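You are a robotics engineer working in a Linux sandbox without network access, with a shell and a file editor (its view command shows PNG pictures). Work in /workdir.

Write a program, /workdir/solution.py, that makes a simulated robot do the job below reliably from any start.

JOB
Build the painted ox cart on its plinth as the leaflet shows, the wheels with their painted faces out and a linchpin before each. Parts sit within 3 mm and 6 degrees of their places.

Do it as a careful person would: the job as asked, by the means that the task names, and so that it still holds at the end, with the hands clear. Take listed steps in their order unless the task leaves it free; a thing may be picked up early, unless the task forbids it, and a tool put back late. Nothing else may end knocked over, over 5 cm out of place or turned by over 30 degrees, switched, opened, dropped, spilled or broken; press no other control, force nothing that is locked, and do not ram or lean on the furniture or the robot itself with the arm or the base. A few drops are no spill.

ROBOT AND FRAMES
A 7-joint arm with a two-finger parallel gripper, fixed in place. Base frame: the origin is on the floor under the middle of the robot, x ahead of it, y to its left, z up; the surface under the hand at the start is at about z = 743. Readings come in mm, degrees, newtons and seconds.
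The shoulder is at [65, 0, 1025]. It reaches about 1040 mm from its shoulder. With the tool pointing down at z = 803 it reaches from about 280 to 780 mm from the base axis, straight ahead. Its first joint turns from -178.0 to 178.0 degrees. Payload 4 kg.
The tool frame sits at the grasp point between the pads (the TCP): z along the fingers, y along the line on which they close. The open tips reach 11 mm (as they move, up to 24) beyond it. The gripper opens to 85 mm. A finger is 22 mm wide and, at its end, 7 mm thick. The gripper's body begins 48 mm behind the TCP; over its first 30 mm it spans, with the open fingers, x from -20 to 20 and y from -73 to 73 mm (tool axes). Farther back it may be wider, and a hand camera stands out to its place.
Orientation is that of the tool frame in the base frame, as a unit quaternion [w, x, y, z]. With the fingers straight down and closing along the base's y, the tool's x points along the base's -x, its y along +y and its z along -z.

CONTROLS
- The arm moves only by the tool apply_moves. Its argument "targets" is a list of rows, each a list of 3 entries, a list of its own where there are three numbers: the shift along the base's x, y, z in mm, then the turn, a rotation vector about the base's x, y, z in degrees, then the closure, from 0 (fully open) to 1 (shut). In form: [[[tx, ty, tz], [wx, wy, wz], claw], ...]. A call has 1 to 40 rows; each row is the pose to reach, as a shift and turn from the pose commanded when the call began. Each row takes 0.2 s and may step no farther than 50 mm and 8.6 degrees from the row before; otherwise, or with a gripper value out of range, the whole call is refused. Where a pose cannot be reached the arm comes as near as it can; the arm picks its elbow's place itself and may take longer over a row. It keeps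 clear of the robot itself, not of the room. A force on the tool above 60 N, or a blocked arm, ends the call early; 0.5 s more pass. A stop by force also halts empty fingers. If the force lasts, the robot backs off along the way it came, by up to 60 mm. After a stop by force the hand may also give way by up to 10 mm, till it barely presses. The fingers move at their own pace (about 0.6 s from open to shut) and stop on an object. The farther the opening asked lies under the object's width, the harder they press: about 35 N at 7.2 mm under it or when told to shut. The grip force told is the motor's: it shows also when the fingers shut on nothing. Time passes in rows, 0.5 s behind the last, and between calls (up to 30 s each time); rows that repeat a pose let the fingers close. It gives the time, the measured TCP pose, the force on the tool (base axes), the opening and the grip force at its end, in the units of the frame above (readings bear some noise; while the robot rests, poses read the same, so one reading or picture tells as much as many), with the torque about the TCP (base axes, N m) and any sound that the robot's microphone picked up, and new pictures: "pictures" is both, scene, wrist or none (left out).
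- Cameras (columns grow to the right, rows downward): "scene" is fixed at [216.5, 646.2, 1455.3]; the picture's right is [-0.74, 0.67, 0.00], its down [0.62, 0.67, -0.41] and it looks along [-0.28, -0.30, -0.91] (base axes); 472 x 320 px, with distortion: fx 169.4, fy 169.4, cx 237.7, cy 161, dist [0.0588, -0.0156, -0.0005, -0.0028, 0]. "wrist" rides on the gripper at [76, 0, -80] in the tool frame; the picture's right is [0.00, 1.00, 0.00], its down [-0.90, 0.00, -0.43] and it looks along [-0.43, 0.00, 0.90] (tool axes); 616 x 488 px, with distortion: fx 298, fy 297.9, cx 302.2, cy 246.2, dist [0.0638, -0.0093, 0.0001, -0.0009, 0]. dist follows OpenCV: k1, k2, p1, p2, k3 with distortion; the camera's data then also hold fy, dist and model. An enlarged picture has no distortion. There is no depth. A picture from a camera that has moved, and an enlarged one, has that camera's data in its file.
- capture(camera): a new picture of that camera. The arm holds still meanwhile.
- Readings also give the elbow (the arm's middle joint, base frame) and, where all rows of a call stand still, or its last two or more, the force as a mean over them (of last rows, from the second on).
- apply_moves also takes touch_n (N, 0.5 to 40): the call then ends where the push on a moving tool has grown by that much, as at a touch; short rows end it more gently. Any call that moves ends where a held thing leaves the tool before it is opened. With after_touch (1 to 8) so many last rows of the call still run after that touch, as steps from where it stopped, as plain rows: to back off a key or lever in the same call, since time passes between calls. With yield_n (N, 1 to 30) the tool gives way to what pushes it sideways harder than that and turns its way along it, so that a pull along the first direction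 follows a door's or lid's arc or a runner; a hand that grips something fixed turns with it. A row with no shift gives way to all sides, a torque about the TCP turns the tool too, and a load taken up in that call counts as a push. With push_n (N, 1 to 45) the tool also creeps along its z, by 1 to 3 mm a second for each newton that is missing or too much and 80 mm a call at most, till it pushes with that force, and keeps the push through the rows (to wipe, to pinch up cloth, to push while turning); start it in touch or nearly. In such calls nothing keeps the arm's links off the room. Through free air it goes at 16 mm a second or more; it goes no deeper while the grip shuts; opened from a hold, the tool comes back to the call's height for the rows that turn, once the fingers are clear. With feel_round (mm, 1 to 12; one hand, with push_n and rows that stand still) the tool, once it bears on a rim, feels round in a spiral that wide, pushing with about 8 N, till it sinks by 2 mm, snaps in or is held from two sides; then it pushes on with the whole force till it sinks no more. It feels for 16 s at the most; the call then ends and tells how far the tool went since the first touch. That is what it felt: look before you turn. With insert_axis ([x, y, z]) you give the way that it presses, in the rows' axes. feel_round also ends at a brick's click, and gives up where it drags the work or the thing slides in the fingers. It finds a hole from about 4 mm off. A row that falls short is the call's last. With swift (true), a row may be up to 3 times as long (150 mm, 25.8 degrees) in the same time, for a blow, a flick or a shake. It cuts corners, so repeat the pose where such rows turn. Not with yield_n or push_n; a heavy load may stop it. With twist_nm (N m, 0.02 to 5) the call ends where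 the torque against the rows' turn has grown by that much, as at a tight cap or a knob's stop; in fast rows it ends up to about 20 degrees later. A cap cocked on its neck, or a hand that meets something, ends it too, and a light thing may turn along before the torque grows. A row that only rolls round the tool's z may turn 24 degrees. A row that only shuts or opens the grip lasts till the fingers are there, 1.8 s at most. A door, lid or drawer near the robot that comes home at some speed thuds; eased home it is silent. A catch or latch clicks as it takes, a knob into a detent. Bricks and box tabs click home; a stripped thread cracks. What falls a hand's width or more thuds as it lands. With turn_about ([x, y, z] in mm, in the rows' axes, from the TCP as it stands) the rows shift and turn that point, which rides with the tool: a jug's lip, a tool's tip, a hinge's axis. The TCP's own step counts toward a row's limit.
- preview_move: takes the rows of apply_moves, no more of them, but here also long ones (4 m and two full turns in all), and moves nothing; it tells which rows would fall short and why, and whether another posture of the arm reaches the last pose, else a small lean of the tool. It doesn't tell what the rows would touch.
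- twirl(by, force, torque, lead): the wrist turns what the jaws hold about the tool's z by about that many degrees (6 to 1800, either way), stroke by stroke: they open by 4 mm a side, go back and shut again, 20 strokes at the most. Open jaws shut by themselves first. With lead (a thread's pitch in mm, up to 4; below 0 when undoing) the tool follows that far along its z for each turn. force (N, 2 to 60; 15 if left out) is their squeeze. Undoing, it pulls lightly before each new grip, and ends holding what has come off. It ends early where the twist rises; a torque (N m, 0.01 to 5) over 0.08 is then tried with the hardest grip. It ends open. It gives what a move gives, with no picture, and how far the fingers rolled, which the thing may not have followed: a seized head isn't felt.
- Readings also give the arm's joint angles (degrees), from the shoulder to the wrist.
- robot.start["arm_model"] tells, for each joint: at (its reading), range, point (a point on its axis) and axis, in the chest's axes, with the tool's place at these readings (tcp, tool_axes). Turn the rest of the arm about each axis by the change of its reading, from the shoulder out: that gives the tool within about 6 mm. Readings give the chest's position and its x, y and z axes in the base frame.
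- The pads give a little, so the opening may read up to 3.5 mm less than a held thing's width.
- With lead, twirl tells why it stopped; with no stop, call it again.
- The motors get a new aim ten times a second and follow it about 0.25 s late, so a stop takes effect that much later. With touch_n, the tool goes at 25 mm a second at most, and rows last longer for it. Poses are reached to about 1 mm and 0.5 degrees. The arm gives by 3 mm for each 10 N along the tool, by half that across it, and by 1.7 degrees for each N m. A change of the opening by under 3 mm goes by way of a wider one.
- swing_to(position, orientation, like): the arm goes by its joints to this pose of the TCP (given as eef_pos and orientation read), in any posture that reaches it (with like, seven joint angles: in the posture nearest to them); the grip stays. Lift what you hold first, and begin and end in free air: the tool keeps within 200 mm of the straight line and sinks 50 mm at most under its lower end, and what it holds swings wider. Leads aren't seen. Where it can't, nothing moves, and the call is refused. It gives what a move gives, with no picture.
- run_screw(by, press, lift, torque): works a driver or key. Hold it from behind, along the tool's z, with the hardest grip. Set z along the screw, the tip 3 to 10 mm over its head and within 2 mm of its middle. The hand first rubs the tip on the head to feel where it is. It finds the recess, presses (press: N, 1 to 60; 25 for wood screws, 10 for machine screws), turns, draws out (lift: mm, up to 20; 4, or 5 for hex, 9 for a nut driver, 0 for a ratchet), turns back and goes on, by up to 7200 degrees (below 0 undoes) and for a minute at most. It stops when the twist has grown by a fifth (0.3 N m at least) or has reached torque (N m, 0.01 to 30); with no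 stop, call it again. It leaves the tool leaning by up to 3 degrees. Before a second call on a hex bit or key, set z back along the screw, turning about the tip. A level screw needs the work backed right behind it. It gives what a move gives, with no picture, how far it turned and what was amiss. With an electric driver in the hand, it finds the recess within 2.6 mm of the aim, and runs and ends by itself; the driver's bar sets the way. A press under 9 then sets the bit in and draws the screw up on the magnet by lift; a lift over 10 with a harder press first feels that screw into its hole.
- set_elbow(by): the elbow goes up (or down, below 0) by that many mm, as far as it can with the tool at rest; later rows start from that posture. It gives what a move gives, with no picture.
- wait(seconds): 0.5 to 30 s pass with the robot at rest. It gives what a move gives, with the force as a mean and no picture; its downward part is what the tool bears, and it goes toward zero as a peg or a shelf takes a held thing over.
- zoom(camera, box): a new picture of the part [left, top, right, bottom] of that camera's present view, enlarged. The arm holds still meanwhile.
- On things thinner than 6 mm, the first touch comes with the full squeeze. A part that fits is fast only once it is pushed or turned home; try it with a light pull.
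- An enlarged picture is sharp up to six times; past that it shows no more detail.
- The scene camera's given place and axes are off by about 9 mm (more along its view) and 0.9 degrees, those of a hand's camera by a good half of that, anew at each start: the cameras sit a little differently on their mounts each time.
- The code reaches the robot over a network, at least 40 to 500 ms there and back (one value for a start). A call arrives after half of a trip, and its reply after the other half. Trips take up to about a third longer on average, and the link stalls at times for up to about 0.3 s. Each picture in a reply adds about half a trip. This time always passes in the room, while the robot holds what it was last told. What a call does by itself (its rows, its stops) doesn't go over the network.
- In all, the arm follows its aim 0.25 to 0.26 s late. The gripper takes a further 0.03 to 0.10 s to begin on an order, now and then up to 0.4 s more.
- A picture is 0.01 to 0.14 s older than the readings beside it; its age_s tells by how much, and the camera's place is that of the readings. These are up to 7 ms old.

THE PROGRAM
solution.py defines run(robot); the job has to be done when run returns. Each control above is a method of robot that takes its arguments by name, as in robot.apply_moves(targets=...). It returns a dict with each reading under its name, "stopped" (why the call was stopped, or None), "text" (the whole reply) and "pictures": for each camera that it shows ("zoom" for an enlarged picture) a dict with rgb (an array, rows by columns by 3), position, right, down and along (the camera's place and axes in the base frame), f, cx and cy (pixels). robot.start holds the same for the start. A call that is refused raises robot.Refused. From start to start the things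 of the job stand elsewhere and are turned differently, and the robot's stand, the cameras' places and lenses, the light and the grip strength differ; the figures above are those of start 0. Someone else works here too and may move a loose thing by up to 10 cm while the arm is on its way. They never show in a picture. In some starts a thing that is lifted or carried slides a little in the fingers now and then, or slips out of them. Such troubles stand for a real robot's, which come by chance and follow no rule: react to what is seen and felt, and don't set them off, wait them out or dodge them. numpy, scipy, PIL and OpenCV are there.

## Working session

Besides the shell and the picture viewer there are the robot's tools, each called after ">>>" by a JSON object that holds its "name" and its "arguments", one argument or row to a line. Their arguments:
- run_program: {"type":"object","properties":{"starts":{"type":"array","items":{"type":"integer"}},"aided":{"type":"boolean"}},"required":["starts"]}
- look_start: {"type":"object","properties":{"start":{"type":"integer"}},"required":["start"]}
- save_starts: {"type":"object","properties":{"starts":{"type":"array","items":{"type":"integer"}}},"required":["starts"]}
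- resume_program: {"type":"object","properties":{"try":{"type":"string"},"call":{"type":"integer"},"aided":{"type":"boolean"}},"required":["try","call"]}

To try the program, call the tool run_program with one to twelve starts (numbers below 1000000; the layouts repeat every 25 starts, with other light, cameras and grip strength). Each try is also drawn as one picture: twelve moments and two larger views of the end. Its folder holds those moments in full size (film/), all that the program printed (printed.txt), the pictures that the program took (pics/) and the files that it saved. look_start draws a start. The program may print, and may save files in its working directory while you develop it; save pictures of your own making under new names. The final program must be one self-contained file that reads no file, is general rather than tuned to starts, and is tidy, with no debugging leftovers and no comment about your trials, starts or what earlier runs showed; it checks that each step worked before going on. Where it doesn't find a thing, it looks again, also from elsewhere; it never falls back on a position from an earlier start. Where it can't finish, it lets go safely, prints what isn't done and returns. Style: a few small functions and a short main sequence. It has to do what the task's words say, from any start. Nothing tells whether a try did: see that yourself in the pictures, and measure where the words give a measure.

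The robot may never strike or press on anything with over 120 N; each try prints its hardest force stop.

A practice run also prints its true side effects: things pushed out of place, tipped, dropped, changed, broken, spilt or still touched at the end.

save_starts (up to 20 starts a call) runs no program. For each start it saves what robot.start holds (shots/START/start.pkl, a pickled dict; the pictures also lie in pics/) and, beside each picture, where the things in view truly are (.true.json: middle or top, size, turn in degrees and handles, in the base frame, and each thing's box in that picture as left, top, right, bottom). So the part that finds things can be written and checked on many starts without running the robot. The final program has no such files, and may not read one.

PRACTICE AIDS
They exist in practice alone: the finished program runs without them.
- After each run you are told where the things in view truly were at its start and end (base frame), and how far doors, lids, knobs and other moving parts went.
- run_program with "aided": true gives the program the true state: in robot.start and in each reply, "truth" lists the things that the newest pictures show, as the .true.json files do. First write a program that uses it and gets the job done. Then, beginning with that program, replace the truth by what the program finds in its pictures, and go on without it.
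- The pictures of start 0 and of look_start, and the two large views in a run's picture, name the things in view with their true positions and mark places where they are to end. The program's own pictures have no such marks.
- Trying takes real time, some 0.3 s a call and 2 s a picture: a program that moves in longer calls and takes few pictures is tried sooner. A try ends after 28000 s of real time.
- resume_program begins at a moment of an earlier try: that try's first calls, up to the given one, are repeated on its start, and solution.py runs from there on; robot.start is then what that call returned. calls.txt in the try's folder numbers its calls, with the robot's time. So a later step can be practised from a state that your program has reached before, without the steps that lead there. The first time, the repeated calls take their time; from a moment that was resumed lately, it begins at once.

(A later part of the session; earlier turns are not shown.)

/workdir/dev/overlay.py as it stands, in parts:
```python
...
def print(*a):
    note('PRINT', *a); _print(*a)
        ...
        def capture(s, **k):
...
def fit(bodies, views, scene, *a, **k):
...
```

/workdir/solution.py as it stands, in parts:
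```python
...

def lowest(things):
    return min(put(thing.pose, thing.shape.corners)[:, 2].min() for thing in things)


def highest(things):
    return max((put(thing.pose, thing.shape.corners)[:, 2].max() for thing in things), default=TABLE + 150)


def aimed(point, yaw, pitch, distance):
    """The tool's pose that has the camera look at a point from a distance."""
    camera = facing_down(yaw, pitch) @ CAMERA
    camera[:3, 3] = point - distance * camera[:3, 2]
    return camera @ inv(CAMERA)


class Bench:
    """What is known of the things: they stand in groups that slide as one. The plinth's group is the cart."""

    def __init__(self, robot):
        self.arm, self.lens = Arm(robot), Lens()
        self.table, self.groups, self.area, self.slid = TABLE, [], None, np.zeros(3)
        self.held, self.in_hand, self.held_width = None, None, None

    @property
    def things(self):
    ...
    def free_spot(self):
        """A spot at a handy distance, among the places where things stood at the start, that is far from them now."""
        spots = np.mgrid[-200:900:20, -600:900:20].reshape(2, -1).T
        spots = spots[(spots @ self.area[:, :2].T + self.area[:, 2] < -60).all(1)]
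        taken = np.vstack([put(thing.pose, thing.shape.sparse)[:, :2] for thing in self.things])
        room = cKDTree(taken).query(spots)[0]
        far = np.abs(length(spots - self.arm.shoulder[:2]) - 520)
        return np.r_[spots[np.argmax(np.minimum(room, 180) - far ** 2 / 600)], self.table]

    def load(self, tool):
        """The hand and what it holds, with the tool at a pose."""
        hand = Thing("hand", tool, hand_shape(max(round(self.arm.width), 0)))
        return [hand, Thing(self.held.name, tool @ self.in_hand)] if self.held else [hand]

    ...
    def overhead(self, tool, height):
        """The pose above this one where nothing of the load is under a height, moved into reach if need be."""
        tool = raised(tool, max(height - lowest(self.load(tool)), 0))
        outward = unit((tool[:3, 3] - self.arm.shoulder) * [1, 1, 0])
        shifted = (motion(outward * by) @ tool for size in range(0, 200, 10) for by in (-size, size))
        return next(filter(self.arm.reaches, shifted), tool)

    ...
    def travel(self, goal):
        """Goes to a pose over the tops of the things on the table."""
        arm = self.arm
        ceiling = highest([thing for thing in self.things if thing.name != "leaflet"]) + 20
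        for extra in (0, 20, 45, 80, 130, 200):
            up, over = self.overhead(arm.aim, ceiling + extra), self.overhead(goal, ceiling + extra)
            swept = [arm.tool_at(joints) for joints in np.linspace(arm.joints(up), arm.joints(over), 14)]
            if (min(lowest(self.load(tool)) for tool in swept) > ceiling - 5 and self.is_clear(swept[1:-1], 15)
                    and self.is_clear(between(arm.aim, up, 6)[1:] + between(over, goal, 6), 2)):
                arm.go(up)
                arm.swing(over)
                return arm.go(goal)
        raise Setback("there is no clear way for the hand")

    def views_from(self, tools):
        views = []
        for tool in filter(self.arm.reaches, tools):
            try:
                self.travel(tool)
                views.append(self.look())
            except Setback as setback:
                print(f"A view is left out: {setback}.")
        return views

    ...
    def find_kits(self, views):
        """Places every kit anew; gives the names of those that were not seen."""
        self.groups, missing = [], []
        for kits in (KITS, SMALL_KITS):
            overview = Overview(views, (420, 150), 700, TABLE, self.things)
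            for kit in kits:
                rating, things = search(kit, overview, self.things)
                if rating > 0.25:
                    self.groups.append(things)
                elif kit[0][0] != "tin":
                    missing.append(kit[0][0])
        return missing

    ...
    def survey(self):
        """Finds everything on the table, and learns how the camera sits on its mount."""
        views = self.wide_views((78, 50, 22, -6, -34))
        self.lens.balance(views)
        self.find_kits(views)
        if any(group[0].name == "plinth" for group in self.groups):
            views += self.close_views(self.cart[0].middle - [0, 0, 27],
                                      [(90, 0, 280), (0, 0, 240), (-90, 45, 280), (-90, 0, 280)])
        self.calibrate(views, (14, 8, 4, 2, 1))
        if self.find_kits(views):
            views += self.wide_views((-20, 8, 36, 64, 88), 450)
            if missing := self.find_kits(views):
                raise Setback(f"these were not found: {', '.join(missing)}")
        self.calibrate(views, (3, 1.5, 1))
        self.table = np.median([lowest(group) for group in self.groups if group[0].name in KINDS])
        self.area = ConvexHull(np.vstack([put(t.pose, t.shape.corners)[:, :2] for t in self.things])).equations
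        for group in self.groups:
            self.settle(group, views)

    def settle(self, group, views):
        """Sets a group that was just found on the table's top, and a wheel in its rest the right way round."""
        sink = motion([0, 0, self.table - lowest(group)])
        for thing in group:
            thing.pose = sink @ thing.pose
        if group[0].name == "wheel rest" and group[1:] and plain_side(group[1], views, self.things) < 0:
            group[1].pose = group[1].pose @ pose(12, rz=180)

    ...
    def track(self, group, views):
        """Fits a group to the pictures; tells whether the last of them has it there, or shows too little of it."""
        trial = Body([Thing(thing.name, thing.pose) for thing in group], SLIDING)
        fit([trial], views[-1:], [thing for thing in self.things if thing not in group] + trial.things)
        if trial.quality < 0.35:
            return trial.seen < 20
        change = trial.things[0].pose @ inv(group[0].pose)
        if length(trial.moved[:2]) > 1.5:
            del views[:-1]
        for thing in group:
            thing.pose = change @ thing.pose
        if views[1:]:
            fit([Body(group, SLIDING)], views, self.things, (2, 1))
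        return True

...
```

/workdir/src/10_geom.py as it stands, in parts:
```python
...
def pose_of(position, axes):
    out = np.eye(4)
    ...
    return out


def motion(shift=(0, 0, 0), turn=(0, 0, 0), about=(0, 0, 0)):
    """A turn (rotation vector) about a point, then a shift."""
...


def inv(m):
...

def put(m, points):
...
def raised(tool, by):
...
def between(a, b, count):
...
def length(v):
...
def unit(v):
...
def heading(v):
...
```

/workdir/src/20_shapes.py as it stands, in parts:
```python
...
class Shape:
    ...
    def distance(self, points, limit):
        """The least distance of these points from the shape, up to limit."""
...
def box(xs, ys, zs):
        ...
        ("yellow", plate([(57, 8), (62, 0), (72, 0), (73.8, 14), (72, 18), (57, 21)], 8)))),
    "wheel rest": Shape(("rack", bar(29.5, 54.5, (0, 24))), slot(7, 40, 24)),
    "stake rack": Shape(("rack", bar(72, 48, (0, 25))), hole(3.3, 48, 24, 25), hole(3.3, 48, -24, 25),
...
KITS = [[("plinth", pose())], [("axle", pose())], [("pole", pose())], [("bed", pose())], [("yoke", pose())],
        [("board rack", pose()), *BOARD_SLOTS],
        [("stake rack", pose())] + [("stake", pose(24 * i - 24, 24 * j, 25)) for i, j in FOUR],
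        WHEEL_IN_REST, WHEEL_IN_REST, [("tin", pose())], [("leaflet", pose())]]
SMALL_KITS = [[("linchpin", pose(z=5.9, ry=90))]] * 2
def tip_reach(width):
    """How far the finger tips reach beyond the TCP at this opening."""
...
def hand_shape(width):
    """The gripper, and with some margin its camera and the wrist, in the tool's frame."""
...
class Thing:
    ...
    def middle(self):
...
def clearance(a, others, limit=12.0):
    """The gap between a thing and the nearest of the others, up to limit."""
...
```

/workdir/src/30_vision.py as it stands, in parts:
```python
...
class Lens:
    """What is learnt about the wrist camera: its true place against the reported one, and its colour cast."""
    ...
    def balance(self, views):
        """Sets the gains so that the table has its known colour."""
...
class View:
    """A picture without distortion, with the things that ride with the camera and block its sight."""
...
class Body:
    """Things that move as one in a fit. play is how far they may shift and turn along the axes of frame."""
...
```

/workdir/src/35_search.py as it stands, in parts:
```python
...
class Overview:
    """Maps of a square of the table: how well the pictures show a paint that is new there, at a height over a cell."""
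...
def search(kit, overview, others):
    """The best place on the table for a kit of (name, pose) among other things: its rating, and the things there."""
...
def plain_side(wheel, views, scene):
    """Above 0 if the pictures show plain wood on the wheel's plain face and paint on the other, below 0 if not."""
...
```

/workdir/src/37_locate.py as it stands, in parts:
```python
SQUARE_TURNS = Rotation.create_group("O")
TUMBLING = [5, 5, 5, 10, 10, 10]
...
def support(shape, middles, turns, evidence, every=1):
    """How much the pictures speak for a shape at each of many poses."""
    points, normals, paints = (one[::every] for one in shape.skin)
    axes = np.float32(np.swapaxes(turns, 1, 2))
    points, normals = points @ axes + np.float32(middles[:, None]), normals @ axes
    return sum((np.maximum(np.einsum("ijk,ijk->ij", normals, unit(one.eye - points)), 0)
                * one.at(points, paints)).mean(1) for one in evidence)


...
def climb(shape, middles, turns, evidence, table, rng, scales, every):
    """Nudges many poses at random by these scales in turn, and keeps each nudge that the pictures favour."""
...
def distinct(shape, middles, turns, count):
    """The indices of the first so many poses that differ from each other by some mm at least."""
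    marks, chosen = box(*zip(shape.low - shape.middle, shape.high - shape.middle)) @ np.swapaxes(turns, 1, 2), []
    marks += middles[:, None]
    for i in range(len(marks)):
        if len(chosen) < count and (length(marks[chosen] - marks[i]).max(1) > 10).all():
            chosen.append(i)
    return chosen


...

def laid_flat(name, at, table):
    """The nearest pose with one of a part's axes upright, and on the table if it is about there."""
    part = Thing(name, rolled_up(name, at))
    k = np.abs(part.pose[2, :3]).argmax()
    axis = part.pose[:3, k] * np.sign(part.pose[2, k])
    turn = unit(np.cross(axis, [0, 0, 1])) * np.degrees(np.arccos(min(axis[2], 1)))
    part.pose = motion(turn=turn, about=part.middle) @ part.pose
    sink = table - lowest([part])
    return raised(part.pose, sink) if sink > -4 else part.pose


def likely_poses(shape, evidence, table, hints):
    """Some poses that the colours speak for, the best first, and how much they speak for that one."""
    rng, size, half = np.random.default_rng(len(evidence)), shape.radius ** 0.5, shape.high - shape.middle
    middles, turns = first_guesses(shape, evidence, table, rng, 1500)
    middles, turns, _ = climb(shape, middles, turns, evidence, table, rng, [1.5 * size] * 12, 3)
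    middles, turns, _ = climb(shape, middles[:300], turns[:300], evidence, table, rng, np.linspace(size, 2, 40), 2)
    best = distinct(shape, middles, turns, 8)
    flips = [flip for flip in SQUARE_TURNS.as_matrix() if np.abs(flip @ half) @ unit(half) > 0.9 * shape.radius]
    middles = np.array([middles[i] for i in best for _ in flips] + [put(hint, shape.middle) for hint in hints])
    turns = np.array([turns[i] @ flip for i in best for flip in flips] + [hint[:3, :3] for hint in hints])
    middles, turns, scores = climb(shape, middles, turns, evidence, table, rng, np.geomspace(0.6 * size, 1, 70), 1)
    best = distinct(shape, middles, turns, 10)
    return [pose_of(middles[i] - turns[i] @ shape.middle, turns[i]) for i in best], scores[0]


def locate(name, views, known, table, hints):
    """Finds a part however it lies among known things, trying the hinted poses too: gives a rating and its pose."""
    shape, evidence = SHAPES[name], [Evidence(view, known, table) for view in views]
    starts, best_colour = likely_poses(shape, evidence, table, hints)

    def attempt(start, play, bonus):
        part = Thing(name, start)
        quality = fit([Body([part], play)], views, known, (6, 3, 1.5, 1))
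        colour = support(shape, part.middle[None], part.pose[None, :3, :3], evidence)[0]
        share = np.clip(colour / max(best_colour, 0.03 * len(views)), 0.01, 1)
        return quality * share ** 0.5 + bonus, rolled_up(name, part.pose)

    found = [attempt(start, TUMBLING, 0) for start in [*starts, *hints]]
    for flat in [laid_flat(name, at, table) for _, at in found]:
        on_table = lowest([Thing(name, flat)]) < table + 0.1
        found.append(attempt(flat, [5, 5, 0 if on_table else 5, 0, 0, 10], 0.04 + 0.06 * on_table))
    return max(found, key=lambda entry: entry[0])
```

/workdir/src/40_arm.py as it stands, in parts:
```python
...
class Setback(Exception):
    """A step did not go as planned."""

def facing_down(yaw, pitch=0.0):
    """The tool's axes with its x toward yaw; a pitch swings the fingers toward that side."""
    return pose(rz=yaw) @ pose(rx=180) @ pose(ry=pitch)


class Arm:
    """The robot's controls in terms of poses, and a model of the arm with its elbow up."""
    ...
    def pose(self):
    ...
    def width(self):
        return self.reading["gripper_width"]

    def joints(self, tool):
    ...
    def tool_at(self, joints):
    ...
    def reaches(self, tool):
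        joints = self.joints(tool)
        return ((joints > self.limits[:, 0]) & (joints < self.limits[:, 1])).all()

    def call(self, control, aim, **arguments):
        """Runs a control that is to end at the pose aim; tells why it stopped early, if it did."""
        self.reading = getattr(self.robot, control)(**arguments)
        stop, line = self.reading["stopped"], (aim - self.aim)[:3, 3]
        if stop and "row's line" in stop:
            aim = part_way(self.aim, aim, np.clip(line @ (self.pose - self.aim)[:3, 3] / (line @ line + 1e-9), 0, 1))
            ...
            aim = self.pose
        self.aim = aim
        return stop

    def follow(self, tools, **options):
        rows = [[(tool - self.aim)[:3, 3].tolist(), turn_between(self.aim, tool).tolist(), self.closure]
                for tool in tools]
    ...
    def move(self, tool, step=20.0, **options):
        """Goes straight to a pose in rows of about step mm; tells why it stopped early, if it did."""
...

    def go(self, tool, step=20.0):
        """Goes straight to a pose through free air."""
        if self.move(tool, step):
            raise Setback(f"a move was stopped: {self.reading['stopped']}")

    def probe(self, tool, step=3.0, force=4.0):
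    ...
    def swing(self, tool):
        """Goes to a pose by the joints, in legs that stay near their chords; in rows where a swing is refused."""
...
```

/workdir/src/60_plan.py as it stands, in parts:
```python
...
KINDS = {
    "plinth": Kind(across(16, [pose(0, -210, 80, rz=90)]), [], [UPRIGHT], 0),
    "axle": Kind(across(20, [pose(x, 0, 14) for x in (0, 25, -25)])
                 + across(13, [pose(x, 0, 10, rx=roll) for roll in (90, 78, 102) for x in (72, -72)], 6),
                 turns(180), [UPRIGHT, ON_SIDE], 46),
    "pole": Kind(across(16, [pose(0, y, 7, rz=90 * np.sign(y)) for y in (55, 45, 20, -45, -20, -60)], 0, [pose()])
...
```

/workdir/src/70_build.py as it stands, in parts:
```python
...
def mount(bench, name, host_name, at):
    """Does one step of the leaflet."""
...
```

```bash
cd /workdir && python - <<'E'
p='src/37_locate.py'; s=open(p).read()
s=s.replace('''def laid_flat(name, at, table):
    """The nearest pose with one of a part's axes upright, and on the table if it is about there."""''','''def laid_flat(name, at, table, within):
    """The nearest pose with one of a part's axes upright, and on the table if it is within so far of it."""''')
s=s.replace("if sink > -4 else","if sink > -within else")
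s=s.replace('''def likely_poses(''','''def flips(shape):
    """The square turns about a shape's middle after which it fills about the same box."""
    half = shape.high - shape.middle
    return [motion(turn=turn.as_rotvec(degrees=True), about=shape.middle) for turn in SQUARE_TURNS
            if np.abs(turn.apply(half)) @ unit(half) > 0.9 * shape.radius]


def likely_poses(''')
s=s.replace('''    rng, size, half = np.random.default_rng(len(evidence)), shape.radius ** 0.5, shape.high - shape.middle
''','''    rng, size = np.random.default_rng(len(evidence)), shape.radius ** 0.5
''')
a=s.index("    best = distinct(shape, middles, turns, 8)"); b=s.index("def locate(")
s=s[:a]+'''    poses = np.array([at @ flip for at in distinct(shape, middles, turns, 8) for flip in flips(shape)] + hints)
    middles, turns, scores = climb(shape, poses[:, :3] @ np.r_[shape.middle, 1], poses[:, :3, :3], evidence, table, rng,
                                   np.geomspace(0.6 * size, 1, 70), 1)
    return distinct(shape, middles, turns, 10), scores[0]


'''+s[b:]
s=s.replace('''    """The indices of the first so many poses that differ from each other by some mm at least."""''','''    """The first so many poses that differ from each other by some mm at least."""''')
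s=s.replace('''            chosen.append(i)
    return chosen''','''            chosen.append(i)
    return [pose_of(middles[i] - turns[i] @ shape.middle, turns[i]) for i in chosen]''')
a=s.index("    found = [attempt(start, TUMBLING")
s=s[:a]+'''    found = sorted((attempt(start, TUMBLING, 0) for start in starts + hints), key=lambda entry: -entry[0])
    for flat in ([laid_flat(name, at, table, 4) for _, at in found[1:6]]
                 + [laid_flat(name, found[0][1] @ flip, table, 9) for flip in flips(shape)]):
        on_table = lowest([Thing(name, flat)]) < table + 0.1
        found.append(attempt(flat, [5, 5, 0 if on_table else 5, 0, 0, 10], 0.04 + 0.06 * on_table))
    return max(found, key=lambda entry: entry[0])


'''
open(p,'w').write(s)

p='src/40_arm.py'; s=open(p).read()
s=s.replace('''def facing_down(''','''class Slip(Setback):
    """What was held has left the fingers."""


@lru_cache(4096)
def facing_down(''')
s=s.replace('''        joints = self.joints(tool)
        return ((joints > self.limits[:, 0]) & (joints < self.limits[:, 1])).all()
''','''        joints, wrist = self.joints(tool), put(tool, [0, 0, -self.links[2]]) - self.shoulder
        return ((joints > self.limits[:, 0]) & (joints < self.limits[:, 1])).all() and length(wrist[:2]) > 200
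''')
s=s.replace('''        self.aim = aim
        return stop
''','''        self.aim = aim
        if stop and "left the tool" in stop:
            raise Slip("a part slipped out of the fingers")
        return stop
''')
open(p,'w').write(s)

p='src/20_shapes.py'; s=open(p).read()
s+='''def lowest(things):
    return min(put(thing.pose, thing.shape.corners)[:, 2].min() for thing in things)


def highest(things):
    return max(put(thing.pose, thing.shape.corners)[:, 2].max() for thing in things)


'''
open(p,'w').write(s)
E
cat > src/50_bench.py <<'E'
# ---------------------------------------------------------------- the bench

TABLE = 743.5
CAMERA = pose_of([77, 0, -82], np.c_[[0, 1, 0], [-0.9023, 0, -0.431], [-0.431, 0, 0.9023]])
MAST = Thing("mast", pose())

# How far things may shift and turn in a fit.
SLIDING = [5, 5, 0, 0, 0, 3]
SEATED = [0.5, 0.5, 0, 0, 0, 0.7]
SETTLING = [1.5, 1.5, 1.5, 1, 1, 2]
GRIPPED = [2, 0.4, 7, 0.7, 3, 0.7]
SKEWED = [3, 1.5, 7, 4, 4, 1.5]


def aimed(point, yaw, pitch, distance):
    """The tool's pose that has the camera look at a point from a distance."""
    camera = facing_down(yaw, pitch) @ CAMERA
    camera[:3, 3] = point - distance * camera[:3, 2]
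    return camera @ inv(CAMERA)


class Held:
    """A part in the fingers: where it sat in the tool's frame when they shut, and how it has slid since."""

    def __init__(self, part, anchor, width, play):
        self.part, self.anchor, self.width, self.play = part, anchor, width, play
        self.at, self.slid, self.hints = anchor, np.zeros(6), [part.pose]

    def track(self, view, scene, guesses=()):
        """Fits the part to a picture, from where it was, from farther down and from other guesses of its slide."""
        tool, rider = view.riders[0].pose, view.riders[1]
        down = np.r_[unit(-tool[2, :3] * [1, 0, 1]), 0, 0, 0]

        def attempt(slid, handicap):
            rider.pose = tool @ self.anchor
            body = Body([rider], self.play, tool @ pose(z=tip_reach(self.width) - 6))
            body.move(slid)
            return fit([body], [view], scene, (4, 2, 1, 0.7)) - handicap, body.moved, inv(tool) @ rider.pose

        results = [attempt(guess, 0) for guess in (self.slid, *guesses)]
        results += [attempt(self.slid + by * down, 0.04 + by / 200) for by in (5, 10, 15)]
        if max(quality for quality, *_ in results) < 0.5:
            jolts = [np.eye(6)[axis] * by for axis, sizes in ((0, (-7, 7)), (4, (-24, -12, 12, 24))) for by in sizes]
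            results += [attempt(self.slid + jolt, 0.2) for jolt in jolts]
        quality, slid, at = max(results, key=lambda result: result[0])
        if quality > 0.3:
            self.slid, self.at = slid, at
        rider.pose = tool @ self.at


class Bench:
    """What is known of the things: they stand in groups that slide as one. The plinth's group is the cart."""

    def __init__(self, robot):
        self.arm, self.lens = Arm(robot), Lens()
        self.table, self.groups, self.area = TABLE, [], None
        self.held, self.doubted, self.drawn = None, {}, np.zeros(3)

    @property
    def things(self):
        return [thing for group in self.groups for thing in group]

    @property
    def cart(self):
        return next(group for group in self.groups if group[0].name == "plinth")

    def group_of(self, thing):
        return next(group for group in self.groups if thing in group)

    def besides(self, things):
        return [thing for thing in self.things if thing not in things]

    def take_out(self, part):
        self.groups = [[thing for thing in group if thing is not part] for group in self.groups if group != [part]]

    def doubt(self, thing, hints=()):
        """Notes that a thing has to be found again; a part may have left its group, and may be at the hinted poses."""
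        if thing.name in PARTS:
            self.take_out(thing)
            self.groups.append([thing])
        self.doubted[thing] = [thing.pose, *hints]

    def release(self, at):
        """Notes that the held part has left the hand, perhaps for this pose."""
        held, self.held = self.held, None
        held.part.pose = at
        self.doubt(held.part, held.hints)

    def free_spot(self):
        """A spot at a handy distance, among the places where things stood at the start, that is far from them now."""
        spots = np.mgrid[-200:900:20, -600:900:20].reshape(2, -1).T
        spots = spots[(spots @ self.area[:, :2].T + self.area[:, 2] < -60).all(1)]
        taken = np.vstack([put(thing.pose, thing.shape.sparse)[:, :2] for thing in self.things])
        room = cKDTree(taken).query(spots)[0]
        far = np.abs(length(spots - self.arm.shoulder[:2]) - 520)
        return np.r_[spots[np.argmax(np.minimum(room, 180) - far ** 2 / 600)], self.table]

    def load(self, tool):
        """The hand and what it holds, with the tool at a pose."""
        hand = Thing("hand", tool, hand_shape(max(round(self.arm.width), 0)))
        return [hand, Thing(self.held.part.name, tool @ self.held.at)] if self.held else [hand]

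    def look(self):
        reply = self.arm.robot.capture(camera="wrist")
        if self.held and reply.get("gripper_width", self.arm.width) < 1.2:
            raise Slip("the fingers are empty")
        return View(reply["pictures"]["wrist"], self.lens, self.load(self.arm.pose))

    # Moving about.

    @property
    def ceiling(self):
        """A height over everything on the table but the leaflet."""
        things = [thing for thing in self.things if thing.name != "leaflet"]
        return (highest(things) if things else TABLE + 150) + (70 if self.doubted else 20)

    def overhead(self, tool, height):
        """The pose above this one where nothing of the load is under a height, moved into reach if need be."""
        tool = raised(tool, max(height - lowest(self.load(tool)), 0))
        outward = unit((tool[:3, 3] - self.arm.shoulder) * [1, 1, 0])
        shifted = (motion(outward * by) @ tool for size in range(0, 200, 10) for by in (-size, size))
        return next(filter(self.arm.reaches, shifted), tool)

    def way_up(self, tool, height):
        """Two poses that take the load over a height: straight up as far as the arm reaches, then the rest."""
        top = self.overhead(tool, height)
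        straight = (raised(tool, by) for by in np.arange(top[2, 3] - tool[2, 3], 0, -10))
        return next(filter(self.arm.reaches, straight), tool), top

    def is_clear(self, tools, gap):
        return all(clearance(rider, [MAST, *self.things], gap) >= gap for tool in tools for rider in self.load(tool))

    def travel(self, goal):
        """Goes to a pose over the tops of the things on the table."""
        arm, ceiling = self.arm, self.ceiling
        for extra in (0, 20, 45, 80, 130, 200):
            (bend, up), (drop, over) = self.way_up(arm.aim, ceiling + extra), self.way_up(goal, ceiling + extra)
            swept = [arm.tool_at(joints) for joints in np.linspace(arm.joints(up), arm.joints(over), 14)]
            if (min(lowest(self.load(tool)) for tool in swept) > ceiling - 5 and self.is_clear(swept[1:-1], 15)
                    and self.is_clear(between(bend, up, 4)[1:] + between(over, drop, 4) + between(drop, goal, 5), 2)):
                arm.go(bend, up)
                arm.swing(over)
                return arm.go(drop, goal)
        raise Setback("there is no clear way for the hand")

    def views_from(self, tools):
        views = []
        for tool in filter(self.arm.reaches, tools):
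            try:
                self.travel(tool)
                views.append(self.look())
            except Slip:
                raise
            except Setback as setback:
                print(f"A view is left out: {setback}.")
        return views

    # Finding things.

    def wide_views(self, azimuths=(78, 50, 22, -6, -34), radius=560):
        spots = [put(pose(*self.arm.shoulder[:2], rz=azimuth), [radius, 0, TABLE]) for azimuth in azimuths]
        return self.views_from([aimed(spot, azimuth, 25.5, 490) for spot, azimuth in zip(spots, azimuths)])

    def close_views(self, point, yaws, pitch, distance):
        """Views of a point from some sides; the tool's pitch is changed where the arm would not reach."""
        azimuth, tools = heading(point - self.arm.shoulder), []
        for yaw in yaws:
            stances = (aimed(point, azimuth + yaw * share, pitch + more, distance)
                       for share, more in itertools.product((1, 0.6), (0, 15, -15, 30, -30, 45)))
            tools += itertools.islice(filter(self.arm.reaches, stances), 1)
        return self.views_from(tools)

    def find_kits(self, views):
        """Places every kit anew; gives the names of those that were not seen."""
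        self.groups, missing = [], []
        for kits in (KITS, SMALL_KITS):
            overview = Overview(views, (420, 150), 700, TABLE, self.things)
            for kit in kits:
                rating, things = search(kit, overview, self.things)
                if rating > 0.25:
                    self.groups.append(things)
                elif kit[0][0] != "tin":
                    missing.append(kit[0][0])
        return missing

    def calibrate(self, views, slacks):
        bodies = [Body(group, [5, 5, 1, 0, 0, 2]) for group in self.groups if group[0].name not in ("tin", "leaflet")]
        fit(bodies, views, self.things, slacks, mount_play=1.0)

    def survey(self):
        """Finds everything on the table, and learns how the camera sits on its mount."""
        views = self.wide_views()
        self.lens.balance(views)
        self.find_kits(views)
        if any(group[0].name == "plinth" for group in self.groups):
            point = self.cart[0].middle - [0, 0, 27]
            views += self.close_views(point, (90, 0, -90), 0, 270) + self.close_views(point, (-90,), 45, 280)
        self.calibrate(views, (14, 8, 4, 2, 1))
        if self.find_kits(views):
            views += self.wide_views((-20, 8, 36, 64, 88), 450)
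            if missing := self.find_kits(views):
                raise Setback(f"these were not found: {', '.join(missing)}")
        self.calibrate(views, (3, 1.5, 1))
        self.table = np.median([lowest(group) for group in self.groups if group[0].name in KINDS])
        self.area = ConvexHull(np.vstack([put(t.pose, t.shape.corners)[:, :2] for t in self.things])).equations
        for group in self.groups:
            self.settle(group, views)

    def settle(self, group, views):
        """Sets a group that was just found on the table's top, and a wheel in its rest the right way round."""
        sink = motion([0, 0, self.table - lowest(group)])
        for thing in group:
            thing.pose = sink @ thing.pose
        if group[0].name == "wheel rest" and group[1:] and plain_side(group[1], views, self.things) < 0:
            group[1].pose = group[1].pose @ pose(12, rz=180)

    def find_group(self, group):
        """Searches for a group round its last place, then on the whole table."""
        kit, others = [(thing.name, inv(group[0].pose) @ thing.pose) for thing in group], self.besides(group)
        around, rating = np.r_[group[0].middle[:2], self.table], 0
        if views := self.close_views(around, (0, 50), 20, 400):
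            rating, found = search(kit, Overview(views, around, 280, self.table, others), others)
        if rating < 0.4:
            views += self.wide_views()
            rating, found = search(kit, Overview(views, (420, 150), 700, self.table, others), others)
        if rating < 0.3:
            raise Setback(f"the {group[0].name} was not found")
        for thing, twin in zip(group, found):
            thing.pose = twin.pose
        self.settle(group, views)

    def find_part(self, part, hints):
        """Searches for a part round its last place, then more widely and from lower down, and checks it from near."""
        around, known, views = np.r_[part.middle[:2], self.table + 30], self.besides([part]), []
        searches = [partial(self.close_views, around, (0, 75, -75), 10, 350), self.wide_views,
                    partial(self.close_views, around, (45, 135, -135, -45), -25, 380)]
        for more_views in searches:
            views += more_views()
            rating, part.pose = locate(part.name, views, known, self.table, hints) if views else (0, part.pose)
            if rating > 0.3 and (near := self.close_views(part.middle, (-85, 0, 85), -5, 250)):
                rating, part.pose = locate(part.name, near, known, self.table, [part.pose, *hints])
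                if rating > 0.45:
                    return
            part.pose = hints[0]
        raise Setback(f"the {part.name} was not found")

    def clear_doubts(self):
        """Finds the doubted things again, the parts last."""
        for thing in sorted(self.doubted, key=lambda thing: thing.name in PARTS):
            print(f"Looking for the {thing.name}.")
            if thing.name in PARTS:
                self.find_part(thing, self.doubted[thing])
            else:
                self.find_group(self.group_of(thing))
            del self.doubted[thing]

    def track(self, group, views):
        """Fits a group to the pictures; tells whether the last of them has it there, or shows too little of it."""
        trial = Body([Thing(thing.name, thing.pose) for thing in group], SLIDING)
        fit([trial], views[-1:], self.besides(group) + trial.things)
        if trial.quality < 0.35:
            return trial.seen < 20
        change = trial.things[0].pose @ inv(group[0].pose)
        if length(trial.moved[:2]) > 1.5:
            del views[:-1]
        for thing in group:
            thing.pose = change @ thing.pose
        if views[1:]:
            fit([Body(group, SLIDING)], views, self.things, (2, 1))
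        return True

    def watch(self, thing, views):
        """Adds a picture to the views, and fits what is held and a thing with its group to it."""
        views.append(self.look())
        if self.held:
            self.held.track(views[-1], self.things)
        if thing:
            group = self.group_of(thing)
            if not self.track(group, views):
                self.doubt(group[0])
                raise Setback(f"the {group[0].name} is not where it was")
            if thing is not group[0]:
                body = Body([thing], SEATED)
                if fit([body], views[-2:], self.things, (1.5, 1, 0.7)) < 0.25 and body.seen > 30:
                    self.doubt(thing)
                    raise Setback(f"the {thing.name} is not where it was")

    def check_around(self, thing, view):
        """Makes sure that the groups near a thing are still there."""
        for group in self.groups:
            if thing not in group and group[0].name != "leaflet" and clearance(thing, group, 150) < 150:
                trial = Body([Thing(one.name, one.pose) for one in group], SLIDING)
                if fit([trial], [view], self.besides(group) + trial.things) < 0.25 and trial.seen > 50:
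                    self.doubt(group[0])
                    raise Setback(f"the {group[0].name} is not where it was")


E
python - <<'E'
p='/workdir/src/40_arm.py'; s=open(p).read()
s=s.replace('''    def go(self, tool, step=20.0):
        """Goes straight to a pose through free air."""
        if self.move(tool, step):
            raise Setback(f"a move was stopped: {self.reading['stopped']}")
''','''    def go(self, *tools, step=20.0):
        """Goes straight from pose to pose through free air."""
        for tool in tools:
            if self.move(tool, step):
                raise Setback(f"a move was stopped: {self.reading['stopped']}")
''')
open(p,'w').write(s)
E
grep -n "capture" runs/020_start7/calls.txt | head -2; python - <<'E'
import pickle
s=pickle.load(open('/workdir/shots/0/start.pkl','rb')); print(s.keys())
E
```

```text
3:3 9.9 s capture
5:5 12.4 s capture
dict_keys(['stopped', 'text', 'time', 'eef_pos', 'orientation', 'ft_force', 'ft_torque', 'gripper_width', 'grasp_force', 'joint angles', 'elbow', 'chest position', 'chest axes', 'pictures', 'arm_model'])
```

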